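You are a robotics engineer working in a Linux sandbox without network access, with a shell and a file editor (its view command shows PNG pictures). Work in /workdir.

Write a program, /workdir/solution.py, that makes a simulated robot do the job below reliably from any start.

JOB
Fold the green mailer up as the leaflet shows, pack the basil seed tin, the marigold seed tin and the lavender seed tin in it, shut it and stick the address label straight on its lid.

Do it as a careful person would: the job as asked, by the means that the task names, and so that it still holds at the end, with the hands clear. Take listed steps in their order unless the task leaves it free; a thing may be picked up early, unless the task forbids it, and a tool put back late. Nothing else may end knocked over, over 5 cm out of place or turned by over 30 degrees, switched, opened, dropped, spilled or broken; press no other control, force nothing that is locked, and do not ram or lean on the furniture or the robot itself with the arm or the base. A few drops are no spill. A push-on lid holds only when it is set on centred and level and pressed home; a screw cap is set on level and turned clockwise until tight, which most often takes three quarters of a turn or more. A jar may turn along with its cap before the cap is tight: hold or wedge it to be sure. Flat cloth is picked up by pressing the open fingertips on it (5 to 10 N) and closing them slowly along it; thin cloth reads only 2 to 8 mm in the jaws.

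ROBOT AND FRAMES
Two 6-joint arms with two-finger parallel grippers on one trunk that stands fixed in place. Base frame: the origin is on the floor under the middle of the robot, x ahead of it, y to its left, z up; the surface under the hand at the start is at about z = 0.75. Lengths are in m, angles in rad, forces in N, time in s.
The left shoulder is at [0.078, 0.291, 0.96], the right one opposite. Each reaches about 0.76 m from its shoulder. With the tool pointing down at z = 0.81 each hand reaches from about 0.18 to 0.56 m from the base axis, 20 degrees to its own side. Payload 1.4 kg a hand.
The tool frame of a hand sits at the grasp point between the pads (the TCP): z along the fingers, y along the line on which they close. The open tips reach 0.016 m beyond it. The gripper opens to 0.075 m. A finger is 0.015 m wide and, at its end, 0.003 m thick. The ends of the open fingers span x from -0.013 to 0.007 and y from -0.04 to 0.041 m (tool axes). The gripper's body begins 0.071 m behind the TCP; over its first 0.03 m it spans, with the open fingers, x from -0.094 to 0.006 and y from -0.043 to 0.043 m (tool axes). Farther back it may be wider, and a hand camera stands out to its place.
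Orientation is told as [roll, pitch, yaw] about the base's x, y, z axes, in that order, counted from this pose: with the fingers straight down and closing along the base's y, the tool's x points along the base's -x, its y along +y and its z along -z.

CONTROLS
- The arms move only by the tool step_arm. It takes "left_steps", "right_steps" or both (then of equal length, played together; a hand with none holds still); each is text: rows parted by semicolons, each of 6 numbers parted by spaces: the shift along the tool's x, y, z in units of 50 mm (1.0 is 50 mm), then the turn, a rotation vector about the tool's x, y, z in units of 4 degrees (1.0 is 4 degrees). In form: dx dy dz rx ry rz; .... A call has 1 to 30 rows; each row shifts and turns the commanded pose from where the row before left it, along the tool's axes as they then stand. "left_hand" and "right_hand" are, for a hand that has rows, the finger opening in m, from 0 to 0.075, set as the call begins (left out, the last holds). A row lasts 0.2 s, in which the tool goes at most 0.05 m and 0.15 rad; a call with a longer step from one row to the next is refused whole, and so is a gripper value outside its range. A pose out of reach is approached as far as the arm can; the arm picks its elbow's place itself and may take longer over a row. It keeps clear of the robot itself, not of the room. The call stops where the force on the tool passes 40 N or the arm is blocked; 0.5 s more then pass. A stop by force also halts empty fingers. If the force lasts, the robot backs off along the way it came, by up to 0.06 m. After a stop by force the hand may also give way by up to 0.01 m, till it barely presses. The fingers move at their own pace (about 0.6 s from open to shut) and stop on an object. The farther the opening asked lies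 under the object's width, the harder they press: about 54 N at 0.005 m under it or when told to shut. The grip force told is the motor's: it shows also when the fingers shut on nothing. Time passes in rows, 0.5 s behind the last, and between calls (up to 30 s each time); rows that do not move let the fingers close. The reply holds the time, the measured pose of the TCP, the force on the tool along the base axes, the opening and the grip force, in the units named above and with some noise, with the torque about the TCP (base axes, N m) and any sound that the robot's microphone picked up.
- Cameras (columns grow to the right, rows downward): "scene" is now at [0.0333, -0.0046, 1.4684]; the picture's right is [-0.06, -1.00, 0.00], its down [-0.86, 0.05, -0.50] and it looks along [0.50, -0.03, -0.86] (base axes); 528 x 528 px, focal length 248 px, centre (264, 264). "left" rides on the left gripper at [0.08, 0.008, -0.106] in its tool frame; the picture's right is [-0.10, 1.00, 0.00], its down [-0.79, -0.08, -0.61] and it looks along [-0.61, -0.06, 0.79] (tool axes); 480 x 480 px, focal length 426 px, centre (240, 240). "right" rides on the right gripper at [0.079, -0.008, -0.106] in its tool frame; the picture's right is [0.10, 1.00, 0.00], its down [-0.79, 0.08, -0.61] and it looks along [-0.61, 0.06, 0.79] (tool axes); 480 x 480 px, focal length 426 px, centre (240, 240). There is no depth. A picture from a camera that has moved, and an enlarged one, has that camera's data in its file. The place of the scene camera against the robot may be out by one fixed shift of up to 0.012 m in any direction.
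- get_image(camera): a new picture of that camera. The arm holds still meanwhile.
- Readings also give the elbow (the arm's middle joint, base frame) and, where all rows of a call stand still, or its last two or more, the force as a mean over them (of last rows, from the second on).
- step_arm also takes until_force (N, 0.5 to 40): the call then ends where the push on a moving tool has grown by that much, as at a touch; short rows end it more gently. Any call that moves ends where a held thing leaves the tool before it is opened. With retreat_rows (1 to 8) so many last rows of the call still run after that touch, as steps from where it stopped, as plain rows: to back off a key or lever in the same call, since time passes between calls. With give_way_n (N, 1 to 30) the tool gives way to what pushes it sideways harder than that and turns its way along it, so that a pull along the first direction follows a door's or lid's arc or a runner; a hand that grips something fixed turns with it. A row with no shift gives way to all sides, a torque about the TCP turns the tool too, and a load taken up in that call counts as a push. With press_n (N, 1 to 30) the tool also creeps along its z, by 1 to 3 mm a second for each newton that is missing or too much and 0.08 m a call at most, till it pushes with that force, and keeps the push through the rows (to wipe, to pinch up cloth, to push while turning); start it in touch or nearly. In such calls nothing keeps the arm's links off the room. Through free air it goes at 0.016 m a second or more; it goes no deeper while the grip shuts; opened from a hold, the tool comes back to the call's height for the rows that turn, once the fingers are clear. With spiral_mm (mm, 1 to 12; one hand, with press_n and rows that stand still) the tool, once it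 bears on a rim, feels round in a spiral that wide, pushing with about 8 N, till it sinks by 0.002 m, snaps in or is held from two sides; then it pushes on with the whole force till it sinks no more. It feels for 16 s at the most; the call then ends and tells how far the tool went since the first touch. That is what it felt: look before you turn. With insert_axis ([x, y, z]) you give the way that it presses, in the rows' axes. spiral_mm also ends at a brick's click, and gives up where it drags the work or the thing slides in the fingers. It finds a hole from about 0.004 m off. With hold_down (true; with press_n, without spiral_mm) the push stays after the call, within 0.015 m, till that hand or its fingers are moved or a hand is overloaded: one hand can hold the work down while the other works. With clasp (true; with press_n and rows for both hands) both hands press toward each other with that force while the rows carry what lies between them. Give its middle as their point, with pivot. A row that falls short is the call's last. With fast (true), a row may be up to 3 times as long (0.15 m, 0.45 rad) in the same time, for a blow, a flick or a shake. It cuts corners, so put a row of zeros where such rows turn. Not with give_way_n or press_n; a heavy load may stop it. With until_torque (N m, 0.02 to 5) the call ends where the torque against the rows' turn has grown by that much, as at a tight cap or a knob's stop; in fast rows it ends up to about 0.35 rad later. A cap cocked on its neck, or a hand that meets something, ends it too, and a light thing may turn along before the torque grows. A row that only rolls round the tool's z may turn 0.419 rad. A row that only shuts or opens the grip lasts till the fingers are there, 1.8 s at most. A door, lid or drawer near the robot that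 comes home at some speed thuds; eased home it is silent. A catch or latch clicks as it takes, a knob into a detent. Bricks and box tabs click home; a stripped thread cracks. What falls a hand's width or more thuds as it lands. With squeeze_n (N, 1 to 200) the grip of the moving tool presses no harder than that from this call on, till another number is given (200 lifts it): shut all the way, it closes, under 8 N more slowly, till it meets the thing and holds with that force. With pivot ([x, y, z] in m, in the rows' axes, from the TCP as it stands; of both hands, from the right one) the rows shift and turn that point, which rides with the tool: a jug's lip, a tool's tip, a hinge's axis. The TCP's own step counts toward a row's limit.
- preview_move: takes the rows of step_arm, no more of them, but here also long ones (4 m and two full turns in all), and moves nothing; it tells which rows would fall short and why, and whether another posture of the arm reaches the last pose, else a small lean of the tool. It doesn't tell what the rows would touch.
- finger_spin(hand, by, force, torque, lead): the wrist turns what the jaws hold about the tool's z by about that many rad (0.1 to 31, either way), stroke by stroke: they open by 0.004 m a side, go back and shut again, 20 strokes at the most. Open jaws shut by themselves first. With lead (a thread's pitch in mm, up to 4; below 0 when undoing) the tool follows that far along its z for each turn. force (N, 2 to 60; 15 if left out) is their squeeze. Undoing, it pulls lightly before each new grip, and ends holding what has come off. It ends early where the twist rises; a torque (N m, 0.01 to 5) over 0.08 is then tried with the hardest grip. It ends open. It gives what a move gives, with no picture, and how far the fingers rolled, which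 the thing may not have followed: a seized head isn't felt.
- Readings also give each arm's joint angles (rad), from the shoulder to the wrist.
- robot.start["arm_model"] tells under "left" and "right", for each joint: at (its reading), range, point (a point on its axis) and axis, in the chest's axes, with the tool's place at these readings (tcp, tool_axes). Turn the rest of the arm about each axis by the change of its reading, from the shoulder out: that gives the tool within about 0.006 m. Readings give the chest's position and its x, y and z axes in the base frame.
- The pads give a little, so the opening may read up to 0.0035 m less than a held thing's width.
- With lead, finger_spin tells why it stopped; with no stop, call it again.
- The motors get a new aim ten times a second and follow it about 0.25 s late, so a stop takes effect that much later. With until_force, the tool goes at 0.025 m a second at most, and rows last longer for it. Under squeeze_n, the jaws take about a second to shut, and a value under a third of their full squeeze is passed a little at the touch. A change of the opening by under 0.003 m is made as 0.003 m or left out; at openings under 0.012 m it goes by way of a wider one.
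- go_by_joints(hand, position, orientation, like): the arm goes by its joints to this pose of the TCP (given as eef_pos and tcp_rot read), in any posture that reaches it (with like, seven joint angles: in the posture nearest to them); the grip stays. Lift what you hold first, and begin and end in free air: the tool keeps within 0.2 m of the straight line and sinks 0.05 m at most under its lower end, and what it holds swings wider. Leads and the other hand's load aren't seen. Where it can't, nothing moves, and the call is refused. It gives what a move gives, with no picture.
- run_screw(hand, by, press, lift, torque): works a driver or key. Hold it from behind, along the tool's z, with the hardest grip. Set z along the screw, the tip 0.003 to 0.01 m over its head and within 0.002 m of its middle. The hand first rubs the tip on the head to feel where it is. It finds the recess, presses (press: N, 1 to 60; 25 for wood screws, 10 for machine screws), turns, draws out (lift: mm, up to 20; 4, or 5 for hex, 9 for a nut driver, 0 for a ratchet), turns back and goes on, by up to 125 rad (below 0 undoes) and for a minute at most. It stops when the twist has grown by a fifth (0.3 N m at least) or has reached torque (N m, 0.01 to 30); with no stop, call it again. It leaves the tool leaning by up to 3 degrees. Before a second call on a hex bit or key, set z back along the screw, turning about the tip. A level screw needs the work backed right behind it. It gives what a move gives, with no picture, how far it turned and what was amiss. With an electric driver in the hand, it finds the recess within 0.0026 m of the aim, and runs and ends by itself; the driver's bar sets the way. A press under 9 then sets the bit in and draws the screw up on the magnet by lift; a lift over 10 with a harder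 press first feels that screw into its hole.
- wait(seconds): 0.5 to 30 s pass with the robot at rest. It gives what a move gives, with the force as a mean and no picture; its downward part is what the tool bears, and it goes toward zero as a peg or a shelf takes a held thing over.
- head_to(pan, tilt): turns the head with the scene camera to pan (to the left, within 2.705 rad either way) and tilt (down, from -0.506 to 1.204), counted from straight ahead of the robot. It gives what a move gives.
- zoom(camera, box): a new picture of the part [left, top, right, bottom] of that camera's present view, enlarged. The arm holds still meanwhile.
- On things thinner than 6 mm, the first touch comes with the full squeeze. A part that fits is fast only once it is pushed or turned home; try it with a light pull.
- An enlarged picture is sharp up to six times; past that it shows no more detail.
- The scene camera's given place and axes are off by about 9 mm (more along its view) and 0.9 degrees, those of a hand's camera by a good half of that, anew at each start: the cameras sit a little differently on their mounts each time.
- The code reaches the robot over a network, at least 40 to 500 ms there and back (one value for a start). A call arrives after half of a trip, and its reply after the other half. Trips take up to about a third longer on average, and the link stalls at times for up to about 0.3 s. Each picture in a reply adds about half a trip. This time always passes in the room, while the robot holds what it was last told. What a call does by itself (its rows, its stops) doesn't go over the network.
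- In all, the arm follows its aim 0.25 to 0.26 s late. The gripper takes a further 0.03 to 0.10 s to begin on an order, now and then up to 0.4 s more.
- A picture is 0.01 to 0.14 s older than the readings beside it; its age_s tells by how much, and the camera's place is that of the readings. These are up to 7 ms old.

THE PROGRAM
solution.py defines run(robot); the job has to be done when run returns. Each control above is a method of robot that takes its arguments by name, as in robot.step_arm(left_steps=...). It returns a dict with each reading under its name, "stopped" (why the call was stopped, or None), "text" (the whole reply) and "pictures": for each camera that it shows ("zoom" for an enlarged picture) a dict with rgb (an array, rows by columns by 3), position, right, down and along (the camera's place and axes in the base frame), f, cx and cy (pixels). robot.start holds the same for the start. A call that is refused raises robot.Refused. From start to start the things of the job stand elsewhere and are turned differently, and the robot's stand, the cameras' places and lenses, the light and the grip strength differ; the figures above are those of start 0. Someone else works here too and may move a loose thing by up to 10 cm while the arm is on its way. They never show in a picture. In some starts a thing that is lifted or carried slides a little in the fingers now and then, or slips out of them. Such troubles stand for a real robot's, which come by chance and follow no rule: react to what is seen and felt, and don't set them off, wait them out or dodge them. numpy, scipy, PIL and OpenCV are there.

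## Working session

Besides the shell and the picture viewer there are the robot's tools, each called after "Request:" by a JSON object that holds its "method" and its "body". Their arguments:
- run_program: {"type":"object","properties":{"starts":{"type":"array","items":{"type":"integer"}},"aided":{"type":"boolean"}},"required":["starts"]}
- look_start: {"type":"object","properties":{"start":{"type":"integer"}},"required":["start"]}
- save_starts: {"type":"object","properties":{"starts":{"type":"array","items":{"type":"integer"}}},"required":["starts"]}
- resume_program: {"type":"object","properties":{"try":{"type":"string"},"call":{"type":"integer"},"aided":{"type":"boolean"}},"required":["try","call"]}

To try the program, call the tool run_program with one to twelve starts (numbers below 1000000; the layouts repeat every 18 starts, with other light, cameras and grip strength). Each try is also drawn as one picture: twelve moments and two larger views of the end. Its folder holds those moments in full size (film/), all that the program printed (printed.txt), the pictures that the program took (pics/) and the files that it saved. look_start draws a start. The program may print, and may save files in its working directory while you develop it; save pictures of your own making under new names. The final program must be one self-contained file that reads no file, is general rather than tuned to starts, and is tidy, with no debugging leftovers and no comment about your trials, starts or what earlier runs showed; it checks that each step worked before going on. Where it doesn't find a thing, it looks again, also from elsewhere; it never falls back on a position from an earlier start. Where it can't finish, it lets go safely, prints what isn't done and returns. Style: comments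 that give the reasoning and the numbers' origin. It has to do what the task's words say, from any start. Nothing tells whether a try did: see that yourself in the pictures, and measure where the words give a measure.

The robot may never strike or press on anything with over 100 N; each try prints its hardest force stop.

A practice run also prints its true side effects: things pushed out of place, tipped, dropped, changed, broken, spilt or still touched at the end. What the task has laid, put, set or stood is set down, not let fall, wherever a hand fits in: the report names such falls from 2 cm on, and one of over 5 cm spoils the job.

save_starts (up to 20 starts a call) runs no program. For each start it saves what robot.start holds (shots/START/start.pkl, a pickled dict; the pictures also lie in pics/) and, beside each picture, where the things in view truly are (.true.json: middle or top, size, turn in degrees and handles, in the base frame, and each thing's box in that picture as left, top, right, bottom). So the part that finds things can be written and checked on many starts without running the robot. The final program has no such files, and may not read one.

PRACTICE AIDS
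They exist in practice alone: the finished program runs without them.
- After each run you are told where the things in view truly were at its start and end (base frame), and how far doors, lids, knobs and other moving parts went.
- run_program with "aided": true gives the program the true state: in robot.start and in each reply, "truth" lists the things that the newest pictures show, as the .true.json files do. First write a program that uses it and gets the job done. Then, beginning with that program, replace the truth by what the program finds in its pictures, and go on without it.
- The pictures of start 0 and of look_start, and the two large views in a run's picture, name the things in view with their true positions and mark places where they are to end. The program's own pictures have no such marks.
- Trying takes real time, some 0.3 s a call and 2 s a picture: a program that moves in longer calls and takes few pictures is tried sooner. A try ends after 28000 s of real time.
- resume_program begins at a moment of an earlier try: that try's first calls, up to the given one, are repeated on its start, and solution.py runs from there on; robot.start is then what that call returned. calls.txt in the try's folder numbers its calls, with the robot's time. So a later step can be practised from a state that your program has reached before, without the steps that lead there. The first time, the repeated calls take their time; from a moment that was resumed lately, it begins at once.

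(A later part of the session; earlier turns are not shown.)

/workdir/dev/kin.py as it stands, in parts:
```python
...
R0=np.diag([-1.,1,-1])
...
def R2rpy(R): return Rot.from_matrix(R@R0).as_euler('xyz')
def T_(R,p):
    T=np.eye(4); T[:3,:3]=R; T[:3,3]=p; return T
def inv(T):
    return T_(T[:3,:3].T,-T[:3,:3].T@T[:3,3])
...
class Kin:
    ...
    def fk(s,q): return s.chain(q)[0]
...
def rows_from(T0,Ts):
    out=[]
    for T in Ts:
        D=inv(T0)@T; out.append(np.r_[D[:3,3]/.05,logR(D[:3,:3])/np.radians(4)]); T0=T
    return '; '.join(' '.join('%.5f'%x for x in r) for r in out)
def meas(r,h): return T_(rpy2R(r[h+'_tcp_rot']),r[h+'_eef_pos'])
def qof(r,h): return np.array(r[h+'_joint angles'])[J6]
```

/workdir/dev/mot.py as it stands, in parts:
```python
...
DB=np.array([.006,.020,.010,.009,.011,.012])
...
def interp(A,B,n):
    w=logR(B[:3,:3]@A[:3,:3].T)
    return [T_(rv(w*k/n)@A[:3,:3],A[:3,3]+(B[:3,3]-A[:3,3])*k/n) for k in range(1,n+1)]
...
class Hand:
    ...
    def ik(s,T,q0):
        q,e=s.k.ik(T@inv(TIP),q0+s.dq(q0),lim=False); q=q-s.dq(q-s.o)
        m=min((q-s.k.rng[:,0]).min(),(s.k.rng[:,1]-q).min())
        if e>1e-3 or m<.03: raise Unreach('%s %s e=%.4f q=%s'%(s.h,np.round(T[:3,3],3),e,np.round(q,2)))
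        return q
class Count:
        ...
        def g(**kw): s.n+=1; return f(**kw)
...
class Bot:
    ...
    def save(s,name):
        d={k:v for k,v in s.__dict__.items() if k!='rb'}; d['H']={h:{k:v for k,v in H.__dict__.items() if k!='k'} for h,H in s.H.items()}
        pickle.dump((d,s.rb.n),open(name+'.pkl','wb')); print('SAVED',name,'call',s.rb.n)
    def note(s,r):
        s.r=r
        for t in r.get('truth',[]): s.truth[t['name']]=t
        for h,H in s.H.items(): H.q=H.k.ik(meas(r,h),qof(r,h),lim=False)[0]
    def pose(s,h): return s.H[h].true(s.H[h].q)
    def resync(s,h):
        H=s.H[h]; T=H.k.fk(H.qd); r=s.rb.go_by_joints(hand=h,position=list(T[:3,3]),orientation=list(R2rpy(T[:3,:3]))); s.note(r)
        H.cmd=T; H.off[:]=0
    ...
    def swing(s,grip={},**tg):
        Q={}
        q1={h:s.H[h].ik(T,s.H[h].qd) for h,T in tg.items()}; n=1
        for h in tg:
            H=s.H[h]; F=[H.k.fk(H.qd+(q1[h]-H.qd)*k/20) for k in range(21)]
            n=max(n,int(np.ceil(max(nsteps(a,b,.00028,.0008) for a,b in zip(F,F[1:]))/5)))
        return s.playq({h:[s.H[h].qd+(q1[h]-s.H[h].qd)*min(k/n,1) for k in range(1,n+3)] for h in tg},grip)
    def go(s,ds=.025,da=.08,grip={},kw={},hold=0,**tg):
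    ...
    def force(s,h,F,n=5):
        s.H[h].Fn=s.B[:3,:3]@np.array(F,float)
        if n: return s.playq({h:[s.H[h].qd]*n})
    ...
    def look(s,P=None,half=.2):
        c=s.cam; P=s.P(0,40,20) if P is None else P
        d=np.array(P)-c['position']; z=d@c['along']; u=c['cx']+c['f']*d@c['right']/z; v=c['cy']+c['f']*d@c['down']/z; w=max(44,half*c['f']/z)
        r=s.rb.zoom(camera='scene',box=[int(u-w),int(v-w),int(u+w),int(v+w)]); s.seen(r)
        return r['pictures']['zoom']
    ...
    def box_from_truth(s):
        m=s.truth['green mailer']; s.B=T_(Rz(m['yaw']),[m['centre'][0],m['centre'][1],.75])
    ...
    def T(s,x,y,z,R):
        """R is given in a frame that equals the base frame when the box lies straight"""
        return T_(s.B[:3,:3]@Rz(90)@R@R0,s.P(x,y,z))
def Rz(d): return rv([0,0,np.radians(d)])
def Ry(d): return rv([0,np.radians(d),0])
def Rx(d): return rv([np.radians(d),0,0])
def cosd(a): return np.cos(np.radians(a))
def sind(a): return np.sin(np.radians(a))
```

View /workdir/view/b.png

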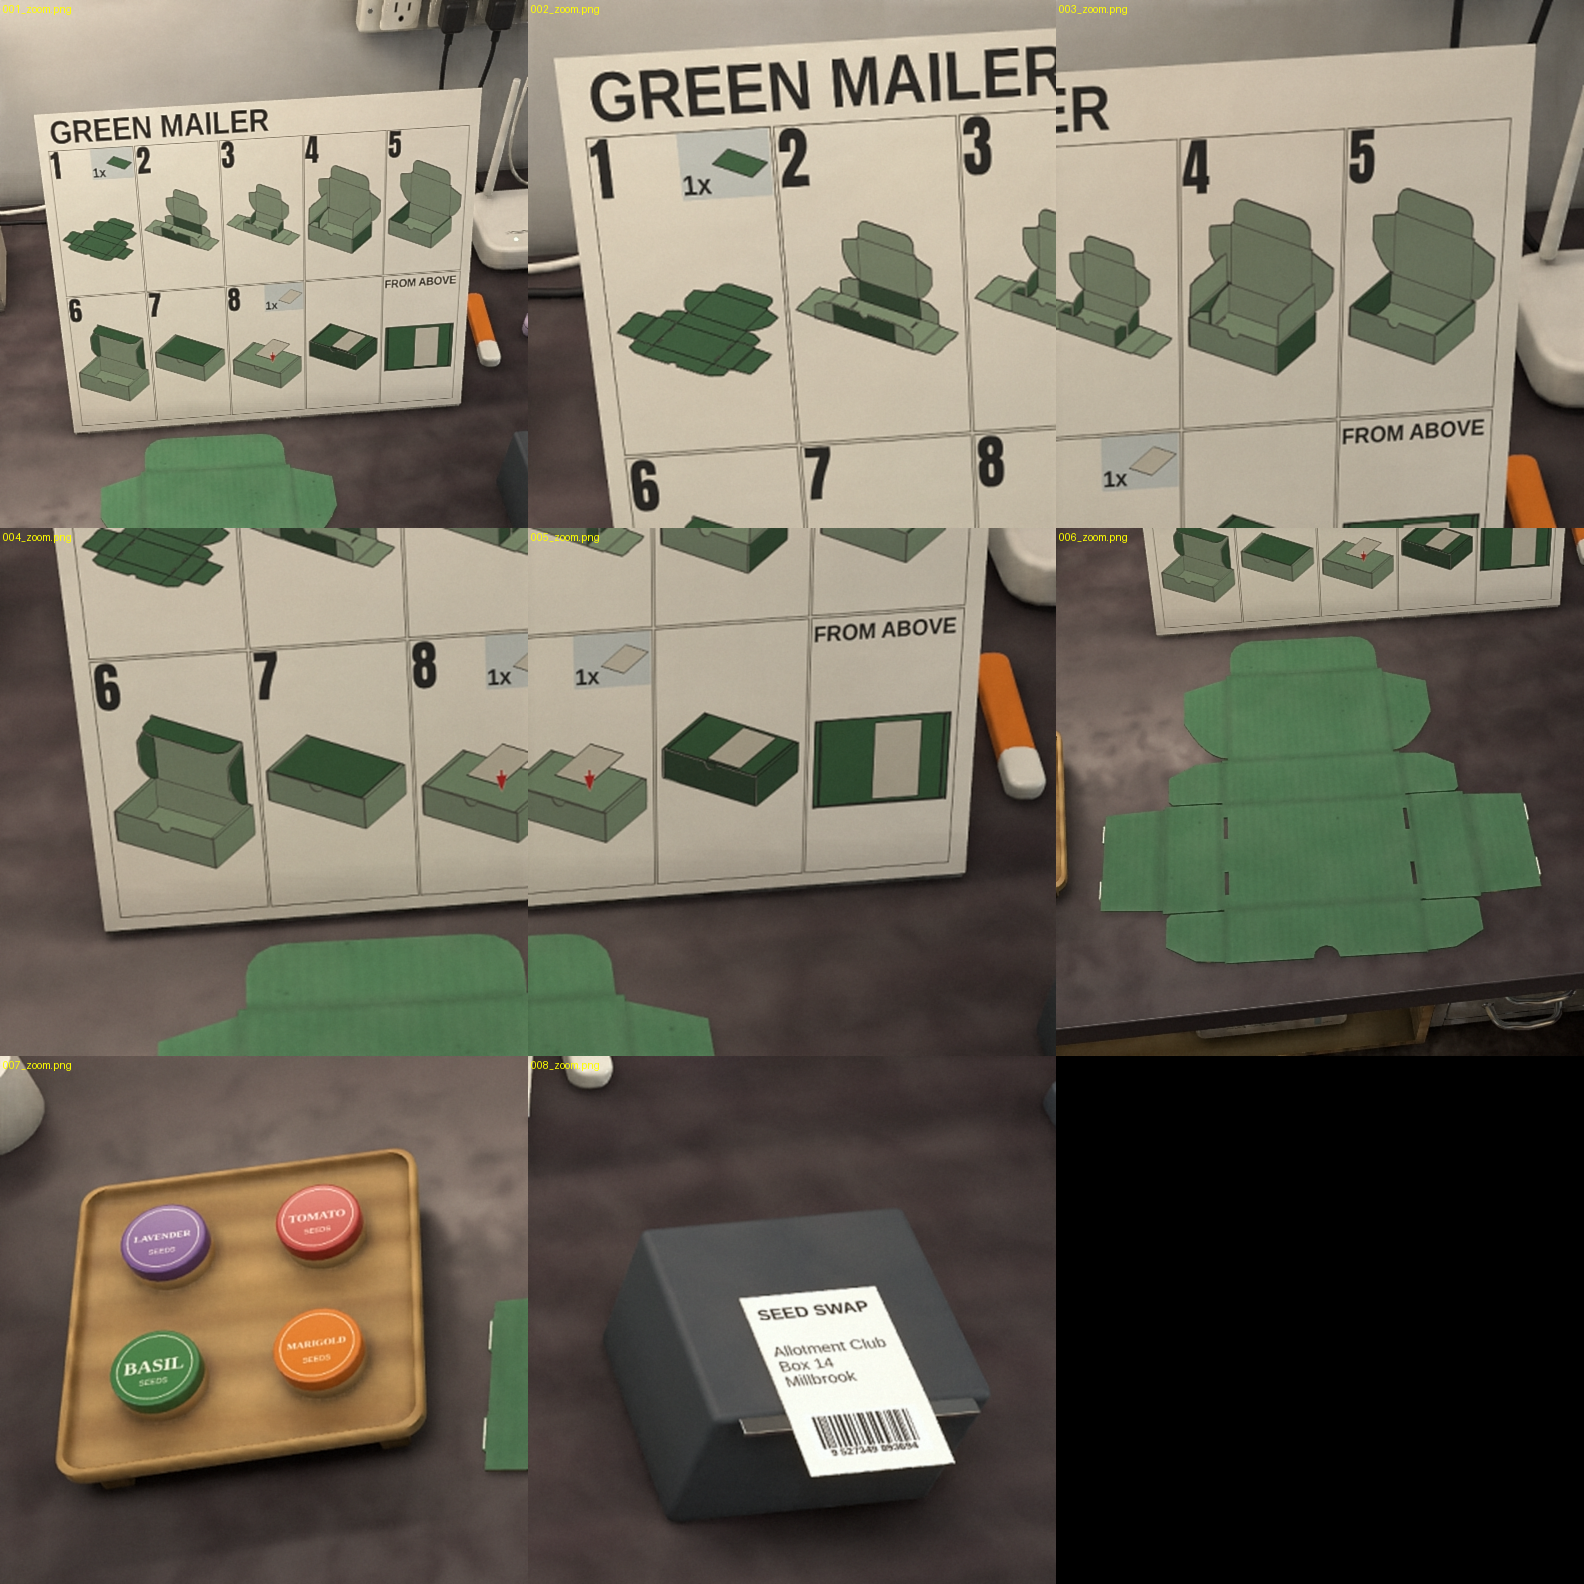

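```bash
cd /workdir; cat > dev/e7.py <<'EOF'
def run(robot):
    b=Bot(robot); b.box_from_truth(); T=b.T
    b.look()
    RL=Rz(-90)@Ry(-33)
    R=Rx(22)@Rz(90)@Rx(-30); O=T_(np.eye(3),[0,-.021,0])
    G=lambda y,z:T(55,y,z,R)@O
    b.swing(left=T(-68,0,100,RL),right=G(-108,100),grip={'left':.07,'right':.04}); b.resync('left'); b.resync('right')
    b.go(left=T(-68,0,20,RL),hold=2); b.go(left=T(-68,0,5,RL),hold=2)
    b.force('left',[0,0,-11]); b.rep('hold','left')
    b.save('s1'); b.look(); 
    def rep(t):
        p=(inv(b.B)@b.pose('right')@inv(O))[:3,3]*1000
        print(t,np.round(p,1),np.round(inv(b.B)[:3,:3]@b.r['right_ft_force'],1),{t['name'][13:]:t['now'] for t in b.r.get('truth',[]) if 'now' in t and abs(t['now'])>.5},[(t['centre'],t['yaw'],t['tilt']) for t in b.r.get('truth',[]) if t['name']=='green mailer'])
    b.go(right=G(-108,14),hold=2); b.go(right=G(-108,2),ds=.004,hold=2); rep('down')
    b.force('right',[0,2.5,0]); rep('push')
    def arc(a):
        r=np.interp(a,[0,30,60,200],[52,49,43,42])
        return G(-53.5-r*cosd(a),2+r*sind(a))
    for a in (4,8,12,18,24,30): b.go(right=arc(a),ds=.002); rep(a)
    b.force('right',[0,0,0]); b.look()
    cur=30
    for top in (45,70,90,110,130,150,165):
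        b.go(right=[arc(a) for a in np.arange(cur,top+1,5)],ds=.005,hold=2); rep('top %d'%top); b.look()
        cur=max(20,top-70)
        b.go(right=[arc(a) for a in np.arange(top,cur-1,-5)],ds=.008,hold=2); rep('back %d'%cur)
    b.look()
    r=b.rb.wait(seconds=10); b.note(r); rep('wait10')
    r=b.rb.wait(seconds=30); b.note(r); rep('wait40')
    b.save('s2')
EOF
cat dev/kin.py dev/mot.py dev/e7.py > solution.py
```

```text
(no output)
```

Request:
{"method": "run_program", "body": {"starts": [3], "aided": true}}

```text
start 3: the program ran to its end; ended at 125 s after 43 calls; force stops 0; side effects: sp mailer is still touched; picture: runs/014_start3/film.png
truly, at the start (base frame, m): green mailer middle [0.461, -0.066, 0.751], turned -93.0 degrees; basil seed tin middle [0.474, 0.274, 0.782], turned -87.0 degrees; green mailer inside top [0.465, -0.066, 0.752], turned -93.0 degrees; marigold seed tin middle [0.478, 0.198, 0.782], turned -87.0 degrees; lavender seed tin middle [0.55, 0.278, 0.782], turned -87.0 degrees; address label middle [0.524, -0.42, 0.825], turned -90.0 degrees; label feeder middle [0.56, -0.42, 0.787], turned -90.0 degrees; green mailer right inner wall middle [0.453, -0.231, 0.751], turned to 0.0 degrees (shut 90.0, open 0.0); green mailer right front ear middle [0.379, -0.168, 0.751], turned to -0.0 degrees (shut 90.0, open 0.0); green mailer right wall top middle [0.454, -0.204, 0.751], turned to 0.0 degrees (shut 90.0, open 0.0); seed tin tray middle [0.514, 0.238, 0.765], turned -87.0 degrees; green mailer right outer wall middle [0.455, -0.177, 0.751], turned to -0.0 degrees (shut 90.0, open 0.0); tomato seed tin middle [0.554, 0.202, 0.782], turned -87.0 degrees; green mailer right back ear middle [0.532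, -0.176, 0.751], turned to 0.0 degrees (shut 90.0, open 0.0)
truly, at the end (base frame, m): green mailer middle [0.461, -0.066, 0.751], turned -93.0 degrees; green mailer inside top [0.465, -0.066, 0.752], turned -93.0 degrees; marigold seed tin middle [0.478, 0.198, 0.782], turned -87.0 degrees; lavender seed tin middle [0.55, 0.278, 0.782], turned -87.0 degrees; address label middle [0.524, -0.42, 0.825], turned -90.0 degrees; green mailer left outer wall middle [0.467, 0.045, 0.751], turned to 0.0 degrees (shut 90.0, open 0.0); green mailer left wall top middle [0.468, 0.072, 0.751], turned to -0.0 degrees (shut 90.0, open 0.0); green mailer left back ear middle [0.543, 0.037, 0.751], turned to 0.0 degrees (shut 90.0, open 0.0); green mailer right front ear middle [0.379, -0.169, 0.751], turned to -0.0 degrees (shut 90.0, open 0.0); green mailer left front ear middle [0.39, 0.044, 0.751], turned to 0.0 degrees (shut 90.0, open 0.0); green mailer right outer wall middle [0.456, -0.177, 0.751], turned to -0.0 degrees (shut 90.0, open 0.0); green mailer left inner wall middle [0.47, 0.099, 0.751], turned to -0.0 degrees (shut 90.0, open 0.0); green mailer front wall middle [0.383, -0.062, 0.751], turned to -0.0 degrees (shut 90.0, open 0.0); green mailer back wall middle [0.54, -0.07, 0.751], turned to 0.0 degrees (shut 90.0, open 0.0); green mailer right back ear middle [0.533, -0.176, 0.751], turned to -0.0 degrees (shut 90.0, open 0.0); green mailer left lid wing middle [0.624, 0.022, 0.751], turned to 0.0 degrees (shut 90.0, open 0.0)
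truly, parts that move: green mailer right inner wall turns from 90 (shut) to 0 (open) degrees: 0 at the start, 0 to 0 on the way, 0 at the end; green mailer right front ear turns from 90 (shut) to 0 (open) degrees: -0 at the start, -0 to -0 on the way, -0 at the end; green mailer right wall top turns from 90 (shut) to 0 (open) degrees: 0 at the start, 0 to 0 on the way, -0 at the end; green mailer right outer wall turns from 90 (shut) to 0 (open) degrees: -0 at the start, -0 to -0 on the way, -0 at the end; green mailer right back ear turns from 90 (shut) to 0 (open) degrees: 0 at the start, 0 to 0 on the way, -0 at the end; green mailer left outer wall turns from 90 (shut) to 0 (open) degrees: -0 at the start, -0 to -0 on the way, 0 at the end; green mailer left wall top turns from 90 (shut) to 0 (open) degrees: 0 at the start, 0 to 0 on the way, -0 at the end; green mailer left back ear turns from 90 (shut) to 0 (open) degrees: 0 at the start, 0 to 0 on the way, 0 at the end
hold l p=[-68.6  -2.6   3.9] err=[-0.5 -2.6 -1.1] rot=0.6 F=[ 0.8  0.4 13.6] w=69.8 {} ([0.0, 0.0, 1.0], -93.0, 0)
SAVED s1 call 7
down [  58.8 -113.1    1.8] [ 2.1 -3.9  7.5] {} [([0.461, -0.066, 0.751], -93.0, 0)]
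push [ 50.2 -92.4  14.1] [-0.6 -0.1 -0.3] {} [([0.461, -0.066, 0.751], -93.0, 0)]
4 [ 50.4 -89.2  16. ] [-0.5 -0.5 -1.2] {} [([0.461, -0.066, 0.751], -93.0, 0)]
8 [ 50.7 -87.8  19.4] [-0.3 -0.8 -1.1] {} [([0.461, -0.066, 0.751], -93.0, 0)]
12 [ 51.3 -87.6  22.2] [ 0.1 -0.5 -1.5] {} [([0.461, -0.066, 0.751], -93.0, 0)]
18 [ 51.1 -85.4  26.8] [-1.4 -0.6 -1.5] {} [([0.461, -0.066, 0.751], -93.0, 0)]
24 [ 51.2 -82.9  32. ] [ 0.  -0.1 -1.6] {} [([0.461, -0.066, 0.751], -93.0, 0)]
30 [ 51.5 -80.6  35.9] [-0.4 -0.4 -1.2] {} [([0.461, -0.066, 0.751], -93.0, 0)]
top 45 [ 55.1 -87.2  32.9] [ 0.4 -0.4 -1.6] {} [([0.461, -0.066, 0.751], -93.0, 0)]
back 20 [  55.4 -102.3   17. ] [0.4 0.3 0.8] {} [([0.461, -0.066, 0.751], -93.0, 0)]
top 70 [ 56.1 -70.1  40. ] [ 0.3 -0.7 -0.4] {} [([0.461, -0.066, 0.751], -93.0, 0)]
back 20 [  56.7 -102.9   17.1] [1.1 1.3 0.2] {} [([0.461, -0.066, 0.751], -93.0, 0)]
top 90 [ 55.4 -54.8  42.9] [-0.2 -0.8 -0.5] {} [([0.461, -0.066, 0.751], -93.0, 0)]
back 20 [  56.  -102.3   17. ] [0.1 0.4 1.1] {} [([0.461, -0.066, 0.751], -93.0, 0)]
top 110 [ 55.1 -40.7  40.8] [ 0.2 -1.9  0.4] {} [([0.461, -0.066, 0.751], -93.0, 0)]
back 40 [ 55.8 -90.8  32.2] [-0.6  1.8 -0.5] {} [([0.461, -0.066, 0.751], -93.0, 0)]
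top 130 [ 55.3 -29.2  31.9] [ 0.8 -2.6  0.3] {} [([0.461, -0.066, 0.751], -93.0, 0)]
back 60 [ 55.2 -76.1  38.8] [ 0.   1.5 -1.2] {} [([0.461, -0.066, 0.751], -93.0, 0)]
top 150 [ 54.8 -18.5  21.7] [ 0.4 -1.6  1. ] {} [([0.461, -0.066, 0.751], -93.0, 0)]
back 80 [ 55.3 -61.7  43.7] [-1.1  1.6 -1.4] {} [([0.461, -0.066, 0.751], -93.0, 0)]
top 165 [ 54.9 -15.6  11.2] [ 1.  -1.1  0.2] {} [([0.461, -0.066, 0.751], -93.0, 0)]
back 95 [ 54.4 -52.1  42.8] [-0.3  1.9 -1.2] {} [([0.461, -0.066, 0.751], -93.0, 0)]
wait10 [ 54.4 -52.7  43.1] [-1.7  1.7 -1.1] {} [([0.461, -0.066, 0.751], -93.0, 0)]
wait40 [ 54.3 -53.6  43.8] [ 0.1  0.1 -0.2] {} [([0.461, -0.066, 0.751], -93.0, 0)]
SAVED s2 call 43
```

```bash
cd /workdir; grep -E "^V3" runs/013_start3/printed.txt; head -12 runs/014_start3/calls.txt | cut -c1-200; ls runs/014_start3/pics runs/014_start3/film; python3 -c "import matplotlib" ; python3 -c "import mujoco"; python3 -c "import numba"; which gcc
```

```text
V3_8 down [192.6   1.2   1.4] [-0.2 -0.2  0.7] {}
V3_8 push [188.5   1.5   0.7] [ 3.  -0.2 -0.3] {}
V3_8 2 [188.4   1.5   1.4] [ 2.7  1.6 -0.2] {}
V3_8 4 [188.4   1.4   1.6] [ 2.9  2.1 -1.1] {}
V3_8 6 [188.5   1.5   2.4] [ 2.6  0.8 -2. ] {}
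V3_8 9 [188.6   0.9   5.4] [ 1.8  1.2 -1.6] {'right wall top': 0.6, 'right outer wall': 1.6}
V3_8 12 [176.2  -2.4   8.6] [-0.1  0.8 -0.3] {'right wall top': 0.6, 'right outer wall': 0.7}
V3_8 16 [176.4  -3.1  12. ] [-0.3  0.9 -0.7] {'right wall top': 0.6, 'right outer wall': 0.7}
V3_8 off [206.8   4.   58.1] [ 0.2 -0.5 -1.8] {'right wall top': 0.6, 'right outer wall': 0.7}
V3_30 down [192.5   1.2  -0. ] [ 0.5 -0.7  1.1] {'right wall top': 0.6, 'right outer wall': 0.7}
V3_30 push [189.7  -0.9  -0. ] [ 1.6 -0.3  1. ] {'right wall top': 0.6, 'right outer wall': 0.7}
V3_30 2 [190.   -0.7   0.8] [ 1.6  0.7 -0.5] {'right wall top': 0.6, 'right outer wall': 0.7}
V3_30 4 [189.8  -0.5   2.2] [ 2.9 -0.8 -1.5] {'right wall top': 0.6, 'right outer wall': 1.2}
V3_30 6 [189.7  -0.5   2.6] [ 2.5  0.8 -1.6] {'right wall top': 0.6, 'right outer wall': 1.3}
V3_30 9 [189.9  -0.6   5.1] [ 1.7  0.8 -1. ] {'right inner wall': 0.7, 'right wall top': 0.9, 'right outer wall': 2.5}
V3_30 12 [189.4  -0.2   9.1] [ 2.6  0.3 -1. ] {'right inner wall': 1.8, 'right wall top': 2.1, 'right outer wall': 3.6}
V3_30 16 [189.1  -0.4  12.5] [ 1.9  0.6 -1.9] {'right inner wall': 2.7, 'right wall top': 3.1, 'right outer wall': 4.6}
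V3_30 off [207.7   4.   57.8] [-1.1  0.4 -0.5] {'right inner wall': 1.0, 'right wall top': 0.9}
1 0.1 s zoom
2 6.3 s step_arm
3 7.1 s go_by_joints
4 8.0 s go_by_joints
5 9.8 s step_arm
6 11.1 s step_arm
7 12.8 s step_arm
8 12.9 s zoom
9 14.9 s step_arm
10 16.7 s step_arm
11 18.3 s step_arm
12 19.6 s step_arm
runs/014_start3/film:
00_0s.png
01_6s.png
02_18s.png
03_24s.png
04_29s.png
05_35s.png
06_52s.png
07_61s.png
08_70s.png
09_79s.png
10_125s.png
11_125s.png

runs/014_start3/pics:
000_left.json
000_left.png
000_right.json
000_right.png
000_scene.json
000_scene.png
001_zoom.json
001_zoom.png
010_zoom.json
010_zoom.png
023_zoom.json
023_zoom.png
026_zoom.json
026_zoom.png
030_zoom.json
030_zoom.png
034_zoom.json
034_zoom.png
038_zoom.json
038_zoom.png
042_zoom.json
042_zoom.png
046_zoom.json
046_zoom.png
050_zoom.json
050_zoom.png
052_zoom.json
052_zoom.pngTraceback (most recent call last):
  File "<string>", line 1, in <module>
    import matplotlib
ModuleNotFoundError: No module named 'matplotlib'
Traceback (most recent call last):
  File "<string>", line 1, in <module>
    import numba
ModuleNotFoundError: No module named 'numba'
which: no gcc in (/usr/local/sbin:/usr/local/bin:/usr/sbin:/usr/bin:/sbin:/bin)
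```

View /workdir/runs/014_start3/film.png

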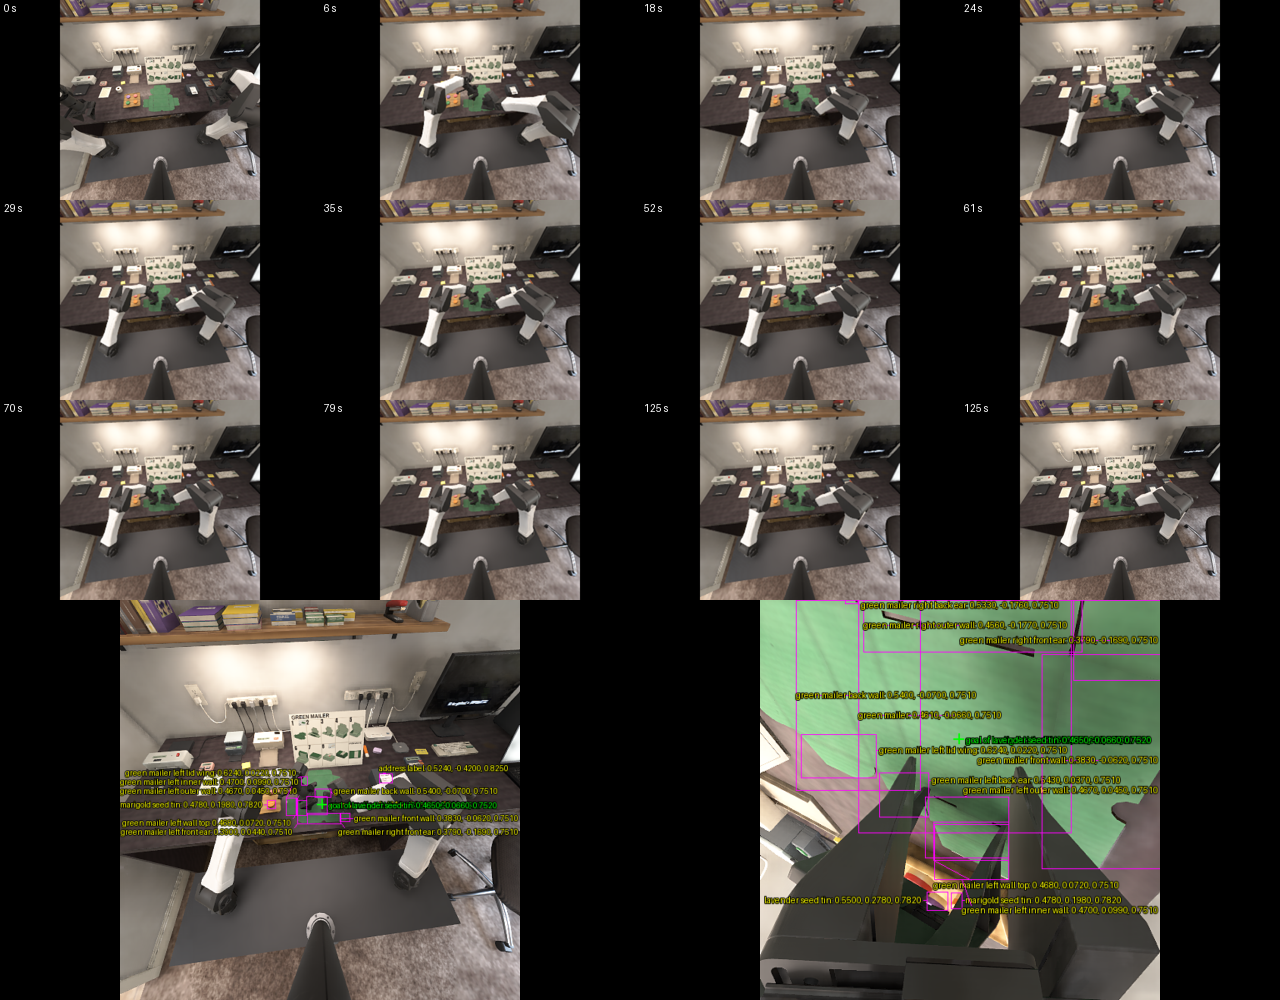

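```bash
cd /workdir; python3 -c "import mujoco; print(mujoco.__version__)"; cat > dev/e8.py <<'EOF'
def run(robot):
    st=robot.start; K={h:Kin(st['arm_model'][h],np.array(st['chest position'])) for h in('left','right')}
    rng=np.random.default_rng(1); log=[]; r=st
    for pi,(x,y,z,R) in enumerate(((.42,.16,.86,Rx(-25)),(.30,.2,.86,Rz(-70)@Ry(-25)),(.50,.15,.88,Rz(-60)@Rx(-30)))):
        cmd={};q0={};qc={}
        for h,sg in(('left',1),('right',-1)):
            M=np.diag([1,sg,1.]); T=T_(M@R@M@R0,[x,y*sg,z]); q0[h],e=K[h].ik(T,qof(r,h)); print(h,e)
            r=robot.go_by_joints(hand=h,position=list(T[:3,3]),orientation=list(R2rpy(T[:3,:3]))); cmd[h]=T; qc[h]=q0[h].copy()
        def rec(kind):
            log.append(dict(kind=kind,p=pi,t=r['t'],**{h:dict(c=qc[h].copy(),m=K[h].ik(meas(r,h),qof(r,h),lim=False)[0],j=qof(r,h),F=np.r_[r[h+'_ft_force'],r[h+'_wrist_torque']]) for h in K}))
        rec('start')
        for i in range(36):
            a={}; n=(2,2,6)[i%3]
            for h in K:
                q1=qc[h]+rng.uniform(-2.5,2.5,6)*DB-.3*(qc[h]-q0[h])
                C=[K[h].fk(qc[h]+(q1-qc[h])*k/n) for k in range(1,n+1)]
                a[h+'_steps']=rows_from(cmd[h],C); cmd[h]=C[-1]; qc[h]=q1
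            try: r=robot.step_arm(**a)
            except robot.Refused as e: print(e); break
            rec('move%d'%n)
            if i%6==5: r=robot.wait(seconds=.5); rec('w')
        for s in(1,2,4,8): r=robot.wait(seconds=s); rec('w')
    pickle.dump(log,open('log.pkl','wb')); print(r['text'])
EOF
cat dev/kin.py dev/mot.py dev/e8.py > solution.py
```

```text
3.10.0
```

Request:
{"method": "run_program", "body": {"starts": [3,16], "aided": true}}

```text
start 3: the program crashed; ended at 152 s after 97 calls; force stops 0; side effects: none; picture: runs/015_start3/film.png
truly, at the start (base frame, m): green mailer middle [0.461, -0.066, 0.751], turned -93.0 degrees; basil seed tin middle [0.474, 0.274, 0.782], turned -87.0 degrees; green mailer inside top [0.465, -0.066, 0.752], turned -93.0 degrees; marigold seed tin middle [0.478, 0.198, 0.782], turned -87.0 degrees; lavender seed tin middle [0.55, 0.278, 0.782], turned -87.0 degrees; address label middle [0.524, -0.42, 0.825], turned -90.0 degrees; label feeder middle [0.56, -0.42, 0.787], turned -90.0 degrees; green mailer right inner wall middle [0.453, -0.231, 0.751], turned to 0.0 degrees (shut 90.0, open 0.0); green mailer right front ear middle [0.379, -0.168, 0.751], turned to -0.0 degrees (shut 90.0, open 0.0); green mailer right wall top middle [0.454, -0.204, 0.751], turned to 0.0 degrees (shut 90.0, open 0.0); seed tin tray middle [0.514, 0.238, 0.765], turned -87.0 degrees; green mailer right outer wall middle [0.455, -0.177, 0.751], turned to -0.0 degrees (shut 90.0, open 0.0); tomato seed tin middle [0.554, 0.202, 0.782], turned -87.0 degrees; green mailer right back ear middle [0.532, -0.176, 0.751], turned to 0.0 degrees (shut 90.0, open 0.0)
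truly, at the end (base frame, m): green mailer middle [0.461, -0.066, 0.751], turned -93.0 degrees; basil seed tin middle [0.474, 0.274, 0.782], turned -87.0 degrees; green mailer inside top [0.465, -0.066, 0.752], turned -93.0 degrees; marigold seed tin middle [0.478, 0.198, 0.782], turned -87.0 degrees; lavender seed tin middle [0.55, 0.278, 0.782], turned -87.0 degrees; address label middle [0.524, -0.42, 0.825], turned -90.0 degrees; green mailer right front ear middle [0.379, -0.168, 0.751], turned to -0.0 degrees (shut 90.0, open 0.0); green mailer right wall top middle [0.454, -0.204, 0.751], turned to 0.0 degrees (shut 90.0, open 0.0); green mailer right inner wall middle [0.453, -0.231, 0.751], turned to 0.0 degrees (shut 90.0, open 0.0); green mailer right outer wall middle [0.455, -0.177, 0.751], turned to -0.0 degrees (shut 90.0, open 0.0); green mailer front wall middle [0.383, -0.062, 0.751], turned to 0.0 degrees (shut 90.0, open 0.0); green mailer left front ear middle [0.39, 0.044, 0.751], turned to -0.0 degrees (shut 90.0, open 0.0); green mailer left inner wall middle [0.469, 0.099, 0.751], turned to 0.0 degrees (shut 90.0, open 0.0); seed tin tray middle [0.514, 0.238, 0.765], turned -87.0 degrees; green mailer left wall top middle [0.468, 0.072, 0.751], turned to 0.0 degrees (shut 90.0, open 0.0); green mailer right back ear middle [0.532, -0.176, 0.751], turned to 0.0 degrees (shut 90.0, open 0.0)
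truly, parts that move: green mailer right inner wall turns from 90 (shut) to 0 (open) degrees: 0 at the start, 0 to 0 on the way, 0 at the end; green mailer right front ear turns from 90 (shut) to 0 (open) degrees: -0 at the start, -0 to -0 on the way, -0 at the end; green mailer right wall top turns from 90 (shut) to 0 (open) degrees: 0 at the start, 0 to 0 on the way, 0 at the end; green mailer right outer wall turns from 90 (shut) to 0 (open) degrees: -0 at the start, -0 to -0 on the way, -0 at the end; green mailer right back ear turns from 90 (shut) to 0 (open) degrees: 0 at the start, 0 to 0 on the way, 0 at the end; green mailer left inner wall turns from 90 (shut) to 0 (open) degrees: 0 at the start, 0 to 0 on the way, 0 at the end; green mailer left wall top turns from 90 (shut) to 0 (open) degrees: 0 at the start, 0 to 0 on the way, 0 at the end; green mailer left front ear turns from 90 (shut) to 0 (open) degrees: -0 at the start, -0 to -0 on the way, -0 at the end
left 2.891292675301921e-08
right 1.8980290057757782e-08
left 1.6120043884614395e-08
right 1.603312640093956e-08
left 0.20941856453684446
Traceback (most recent call last):
  File "solution.py", line 191, in run
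    r=robot.go_by_joints(hand=h,position=list(T[:3,3]),orientation=list(R2rpy(T[:3,:3]))); cmd[h]=T; qc[h]=q0[h].copy()
Refused: it found no way there; nothing moved

start 16: the program crashed; ended at 151 s after 97 calls; force stops 0; side effects: none; picture: runs/015_start16/film.png
truly, at the start (base frame, m): green mailer middle [0.442, -0.103, 0.751], turned -85.0 degrees; basil seed tin middle [0.479, 0.248, 0.782], turned -92.0 degrees; green mailer inside top [0.446, -0.103, 0.752], turned -85.0 degrees; marigold seed tin middle [0.476, 0.172, 0.782], turned -92.0 degrees; lavender seed tin middle [0.555, 0.245, 0.782], turned -92.0 degrees; address label middle [0.513, -0.475, 0.825], turned -90.0 degrees; green mailer right front ear middle [0.374, -0.215, 0.751], turned to -0.0 degrees (shut 90.0, open 0.0); label feeder middle [0.548, -0.475, 0.787], turned -90.0 degrees; green mailer right inner wall middle [0.455, -0.267, 0.751], turned to 0.0 degrees (shut 90.0, open 0.0); green mailer right wall top middle [0.453, -0.241, 0.751], turned to 0.0 degrees (shut 90.0, open 0.0); green mailer right outer wall middle [0.451, -0.213, 0.751], turned to -0.0 degrees (shut 90.0, open 0.0); seed tin tray middle [0.515, 0.209, 0.765], turned -92.0 degrees; green mailer front wall middle [0.364, -0.109, 0.751], turned to 0.0 degrees (shut 90.0, open 0.0); green mailer right back ear middle [0.527, -0.203, 0.751], turned to 0.0 degrees (shut 90.0, open 0.0)
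truly, at the end (base frame, m): green mailer middle [0.442, -0.103, 0.751], turned -85.0 degrees; basil seed tin middle [0.479, 0.248, 0.782], turned -92.0 degrees; green mailer inside top [0.446, -0.103, 0.752], turned -85.0 degrees; marigold seed tin middle [0.476, 0.172, 0.782], turned -92.0 degrees; lavender seed tin middle [0.555, 0.245, 0.782], turned -92.0 degrees; address label middle [0.513, -0.475, 0.825], turned -90.0 degrees; green mailer right front ear middle [0.374, -0.215, 0.751], turned to -0.0 degrees (shut 90.0, open 0.0); green mailer front wall middle [0.364, -0.109, 0.751], turned to 0.0 degrees (shut 90.0, open 0.0); green mailer right outer wall middle [0.451, -0.213, 0.751], turned to -0.0 degrees (shut 90.0, open 0.0); green mailer right inner wall middle [0.455, -0.267, 0.751], turned to 0.0 degrees (shut 90.0, open 0.0); green mailer left inner wall middle [0.429, 0.062, 0.751], turned to 0.0 degrees (shut 90.0, open 0.0); green mailer left front ear middle [0.357, -0.003, 0.751], turned to -0.0 degrees (shut 90.0, open 0.0); seed tin tray middle [0.515, 0.209, 0.765], turned -92.0 degrees; green mailer right back ear middle [0.527, -0.203, 0.751], turned to 0.0 degrees (shut 90.0, open 0.0); green mailer left wall top middle [0.431, 0.035, 0.751], turned to 0.0 degrees (shut 90.0, open 0.0); green mailer back wall middle [0.52, -0.097, 0.751], turned to -0.0 degrees (shut 90.0, open 0.0)
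truly, parts that move: green mailer right front ear turns from 90 (shut) to 0 (open) degrees: -0 at the start, -0 to -0 on the way, -0 at the end; green mailer right inner wall turns from 90 (shut) to 0 (open) degrees: 0 at the start, 0 to 0 on the way, 0 at the end; green mailer right wall top turns from 90 (shut) to 0 (open) degrees: 0 at the start, 0 to 0 on the way, 0 at the end; green mailer right outer wall turns from 90 (shut) to 0 (open) degrees: -0 at the start, -0 to -0 on the way, -0 at the end; green mailer front wall turns from 90 (shut) to 0 (open) degrees: 0 at the start, 0 to 0 on the way, 0 at the end; green mailer right back ear turns from 90 (shut) to 0 (open) degrees: 0 at the start, 0 to 0 on the way, 0 at the end; green mailer left inner wall turns from 90 (shut) to 0 (open) degrees: 0 at the start, 0 to 0 on the way, 0 at the end; green mailer left wall top turns from 90 (shut) to 0 (open) degrees: 0 at the start, 0 to 0 on the way, 0 at the end
left 2.807665438779368e-08
right 2.812777504943927e-08
left 1.5505552004366583e-08
right 1.6686945433039584e-08
left 0.2092883886671224
Traceback (most recent call last):
  File "solution.py", line 191, in run
    r=robot.go_by_joints(hand=h,position=list(T[:3,3]),orientation=list(R2rpy(T[:3,:3]))); cmd[h]=T; qc[h]=q0[h].copy()
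Refused: it found no way there; nothing moved
```

```bash
cd /workdir; sed -i 's/(.50,.15,.88,Rz(-60)@Rx(-30))/(.52,.15,.86,Rz(-10)@Ry(-20))/' dev/e8.py; cat dev/kin.py dev/mot.py dev/e8.py > solution.py
```

```text
(no output)
```

Request:
{"method": "run_program", "body": {"starts": [16], "aided": true}}

```text
start 16: the program ran to its end; ended at 226 s after 144 calls; force stops 0; side effects: none; picture: runs/016_start16/film.png
truly, at the start (base frame, m): green mailer middle [0.442, -0.103, 0.751], turned -85.0 degrees; basil seed tin middle [0.479, 0.248, 0.782], turned -92.0 degrees; green mailer inside top [0.446, -0.103, 0.752], turned -85.0 degrees; marigold seed tin middle [0.476, 0.172, 0.782], turned -92.0 degrees; lavender seed tin middle [0.555, 0.245, 0.782], turned -92.0 degrees; address label middle [0.513, -0.475, 0.825], turned -90.0 degrees; green mailer right front ear middle [0.374, -0.215, 0.751], turned to -0.0 degrees (shut 90.0, open 0.0); label feeder middle [0.548, -0.475, 0.787], turned -90.0 degrees; green mailer right inner wall middle [0.455, -0.267, 0.751], turned to 0.0 degrees (shut 90.0, open 0.0); green mailer right wall top middle [0.453, -0.241, 0.751], turned to 0.0 degrees (shut 90.0, open 0.0); green mailer right outer wall middle [0.451, -0.213, 0.751], turned to -0.0 degrees (shut 90.0, open 0.0); seed tin tray middle [0.515, 0.209, 0.765], turned -92.0 degrees; green mailer front wall middle [0.364, -0.109, 0.751], turned to 0.0 degrees (shut 90.0, open 0.0); green mailer right back ear middle [0.527, -0.203, 0.751], turned to 0.0 degrees (shut 90.0, open 0.0)
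truly, at the end (base frame, m): green mailer middle [0.442, -0.103, 0.751], turned -85.0 degrees; basil seed tin middle [0.479, 0.248, 0.782], turned -92.0 degrees; green mailer inside top [0.446, -0.103, 0.752], turned -85.0 degrees; marigold seed tin middle [0.493, 0.197, 0.782], turned -92.0 degrees; lavender seed tin middle [0.555, 0.245, 0.782], turned -92.0 degrees; green mailer right back ear middle [0.527, -0.203, 0.751], turned to 0.0 degrees (shut 90.0, open 0.0); green mailer back wall middle [0.52, -0.097, 0.751], turned to -0.0 degrees (shut 90.0, open 0.0); tomato seed tin middle [0.552, 0.169, 0.782], turned -92.0 degrees; green mailer right outer wall middle [0.451, -0.213, 0.751], turned to -0.0 degrees (shut 90.0, open 0.0); green mailer right lid wing middle [0.607, -0.186, 0.751], turned to 0.0 degrees (shut 90.0, open 0.0); green mailer right wall top middle [0.453, -0.241, 0.751], turned to 0.0 degrees (shut 90.0, open 0.0); seed tin tray middle [0.515, 0.209, 0.765], turned -92.0 degrees; green mailer lid middle [0.597, -0.091, 0.751], turned to -0.0 degrees (shut 90.0, open 0.0); green mailer right inner wall middle [0.455, -0.267, 0.751], turned to 0.0 degrees (shut 90.0, open 0.0); green mailer right front ear middle [0.374, -0.215, 0.751], turned to -0.0 degrees (shut 90.0, open 0.0); green mailer front wall middle [0.364, -0.109, 0.751], turned to 0.0 degrees (shut 90.0, open 0.0)
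truly, parts that move: green mailer right front ear turns from 90 (shut) to 0 (open) degrees: -0 at the start, -0 to -0 on the way, -0 at the end; green mailer right inner wall turns from 90 (shut) to 0 (open) degrees: 0 at the start, 0 to 0 on the way, 0 at the end; green mailer right wall top turns from 90 (shut) to 0 (open) degrees: 0 at the start, 0 to 0 on the way, 0 at the end; green mailer right outer wall turns from 90 (shut) to 0 (open) degrees: -0 at the start, -0 to -0 on the way, -0 at the end; green mailer front wall turns from 90 (shut) to 0 (open) degrees: 0 at the start, 0 to 0 on the way, 0 at the end; green mailer right back ear turns from 90 (shut) to 0 (open) degrees: 0 at the start, 0 to 0 on the way, 0 at the end; green mailer left inner wall turns from 90 (shut) to 0 (open) degrees: 0 at the start, 0 to 0 on the way, 0 at the end; green mailer left wall top turns from 90 (shut) to 0 (open) degrees: 0 at the start, 0 to 0 on the way, 0 at the end
left 2.807665438779368e-08
right 2.812777504943927e-08
left 1.5852216993923943e-08
right 1.6394943486649162e-08
left 7.501559858946019e-07
right 7.507940173903232e-07
t: 225.6
left_eef_pos: [0.5311, 0.1594, 0.893]
left_tcp_rot: [-0.004, -0.424, -0.124]
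left_ft_force: [0.8, -0.4, -1.5]
left_mean force: [0.36, -0.18, -0.7]
left_wrist_torque: [-0.05, 0.02, 0.02]
left_gripper_width: 0.075
left_grip_force: 0.0
left_joint angles: [0.298, 0.668, 0.0, 1.29, 0.764, 1.639, 0.159]
left_elbow: [0.235, 0.2459, 1.167]
right_eef_pos: [0.5128, -0.155, 0.8361]
right_tcp_rot: [-0.037, -0.295, 0.227]
right_ft_force: [-1.4, -0.7, 0.6]
right_mean force: [-0.99, -0.33, -0.09]
right_wrist_torque: [0.02, -0.02, -0.02]
right_gripper_width: 0.075
right_grip_force: 0.1
right_joint angles: [0.323, 0.782, 0.0, 1.304, 0.766, 1.635, 0.093]
right_elbow: [0.2552, -0.2341, 1.1471]
chest position: [0.0001, 0.0001, 0.9601]
chest axes: [[1.0, 0.0, 0.0], [0.0, 1.0, 0.0], [0.0, 0.0, 1.0]]
head pan, tilt: [-0.229, 0.773]
```

```bash
cd /workdir; python3 - <<'EOF'
import pickle,numpy as np
np.set_printoptions(precision=1,suppress=True,linewidth=200)
L=pickle.load(open('runs/016_start16/log.pkl','rb'))
for h in('left','right'):
  for p in range(3):
    A=[l for l in L if l['p']==p]
    up=[[] for _ in range(6)];dn=[[] for _ in range(6)];stuck=[[] for _ in range(6)]
    for a,b in zip(A,A[1:]):
        if b['kind']=='w': continue
        dm=(b[h]['m']-a[h]['m'])*1e3; g=(b[h]['c']-b[h]['m'])*1e3
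        for j in range(6):
            if dm[j]>3: up[j].append(g[j])
            elif dm[j]<-3: dn[j].append(g[j])
    print(h,p,' | '.join('%5.1f±%.1f %5.1f±%.1f'%(np.mean(u),np.std(u),np.mean(d),np.std(d)) for u,d in zip(up,dn)))
A=[l for l in L if l['p']==0]
for l in A[:16]+A[-6:]: print(l['kind'],round(l['t'],1),(l['left']['c']-l['left']['m'])*1e3,(l['left']['m']-A[0]['left']['m'])*1e3,l['left']['F'][:3])
EOF
```

```text
left 0   4.8±1.3  -3.0±2.6 |  20.6±2.4 -22.8±3.2 |   6.9±2.5 -16.2±6.1 |   6.0±7.5  -8.3±6.8 |   9.6±10.1 -15.6±2.3 |  12.9±3.1  -7.1±4.5
left 1   2.8±3.2  -5.0±1.6 |  11.0±3.8 -15.9±8.4 |  12.9±4.4 -11.2±2.3 |   9.1±2.7 -12.7±3.4 |   9.4±3.0 -13.1±2.8 |  10.3±3.6  -9.5±4.5
left 2   4.0±2.0  -3.7±2.7 |  21.2±7.8 -28.4±4.0 |   4.5±7.3 -16.4±5.6 |  10.5±6.2  -7.9±4.5 |  12.7±2.7  -9.3±2.7 |  12.4±3.5 -10.7±3.1
right 0   5.8±2.9  -3.8±3.8 |  19.6±4.5 -22.5±7.3 |   0.8±8.2 -16.2±4.5 |   9.3±6.6  -9.8±2.7 |  11.9±3.1 -12.8±5.3 |  12.7±7.0  -9.7±3.7
right 1   5.6±2.7  -3.5±3.7 |  12.9±3.2 -15.3±3.4 |  10.3±7.6  -9.1±5.9 |   0.2±9.1 -12.2±8.7 |  10.3±0.9 -13.4±2.2 |   9.7±3.3 -12.7±4.0
right 2   3.3±2.8  -5.5±3.7 |  24.4±3.2 -21.5±14.4 |   6.7±3.8  -8.0±8.1 |   8.7±4.3 -11.8±5.0 |  12.0±2.7  -8.8±3.9 |  12.6±1.7 -13.2±3.0
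start 2.6 [ -3.    9.1 -13.  -10.8 -12.2  13.1] [0. 0. 0. 0. 0. 0.] [-2.3  0.1 -0.7]
move2 3.7 [ -2.6  18.9 -15.4   4.5 -14.4   8.1] [ -0.1  35.3 -15.3   4.9  -8.1   0.5] [-2.4  0.  -0.6]
move2 4.8 [ -6.6  21.5 -15.6  -4.8 -19.8   4.1] [ -1.3  48.  -19.7   6.  -19.7   0. ] [-3.3  0.   0.6]
move6 6.7 [  5.   19.4  -3.6  -8.8 -16.3  14.1] [  2.5  54.4 -22.9  -3.6 -33.7  20.9] [-0.4  0.1  0.8]
move2 7.7 [ -6.1   3.7  -3.5 -11.3   2.6  14. ] [ -3.4  53.7 -21.  -20.4 -33.5  35.6] [-0.9  0.9  0.2]
move2 8.8 [-6.6 21.3  8.3 11.4 -9.1 14.6] [-11.4  53.5 -20.2 -23.9 -33.1  42.2] [ 0.1 -1.1  1.6]
move6 10.6 [ -2.9 -26.9   8.3   3.5  16.1  -6.9] [-17.4  32.7 -13.2  -5.5 -30.8  37.6] [ 1.8 -0.8  0.3]
w 11.7 [ -3.1 -23.9   7.2   3.5  11.6  -6.7] [-17.2  29.7 -12.1  -5.6 -26.3  37.3] [ 2.8 -0.3 -0.3]
move2 12.8 [  5.1 -21.6   4.5  -9.2  10.8  10. ] [ -8.4  20.6  -7.3 -16.9 -15.2  40.5] [ 2.1 -0.3 -0.6]
move2 13.8 [  3.9 -24.8  11.2 -14.    0.5 -10.2] [  2.8 -16.8  -0.8 -22.6 -14.1  38.5] [2.4 0.6 0.1]
move6 15.8 [-5.   1.5 -0.6  1.6  9.1 -9. ] [ -3.  -14.6  -2.  -20.3 -13.8  28.7] [-0.1 -0.1  0.2]
move2 16.8 [  5.5 -17.1 -13.7 -13.3  -6.3   3.8] [  2.9 -15.   -4.2 -22.3 -14.   29.7] [-1.1  0.7 -0.6]
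move2 18.1 [ 5.  19.7 -2.1 -3.3 -6.3 -5.6] [  2.6  -5.5  -3.  -31.  -14.4  25. ] [-1.   0.4  1.4]
move6 19.9 [ 4.  20.4  7.9 15.7  1.6  7.7] [ 14.6  19.8  -0.8 -31.3 -14.4  34.9] [-1.  -0.4  0.8]
w 21.1 [ 3.9 18.8  9.7 13.6  2.   7.5] [ 14.7  21.3  -2.6 -29.2 -14.8  35.1] [-0.2  0.3  0.9]
move2 22.1 [  1.1  16.2  -9.3   9.1   4.1 -10.6] [ 11.2  43.2   0.1 -11.1 -15.3  23.3] [-1.4  0.3  0. ]
move6 56.4 [ 9.2 14.1  3.9  1.9  3.1 -3.6] [ -8.2 -37.9  -9.5 -12.5 -18.4  10. ] [-0.2  0.5  1.1]
w 57.5 [ 8.8 13.9  4.   1.9  2.1 -3.9] [ -7.8 -37.8  -9.6 -12.5 -17.3  10.3] [-1.3  1.   0.9]
w 59.2 [ 8.8 14.2  3.2  2.5  2.1 -3.9] [ -7.7 -38.1  -8.8 -13.1 -17.3  10.3] [-0.6  0.7  1.7]
w 61.8 [ 8.7 14.4  2.4  3.1  2.1 -4. ] [ -7.7 -38.3  -8.  -13.7 -17.3  10.4] [-0.3  0.3  1.2]
w 66.4 [ 7.3 13.9  1.3  4.2  1.1 -5.4] [ -6.3 -37.8  -6.9 -14.8 -16.3  11.8] [-0.7  0.9  0.1]
w 75.1 [ 6.9 12.3  1.9  2.4  1.6 -3.7] [ -5.9 -36.2  -7.5 -13.1 -16.9  10.1] [-0.5  0.5  0.8]
```

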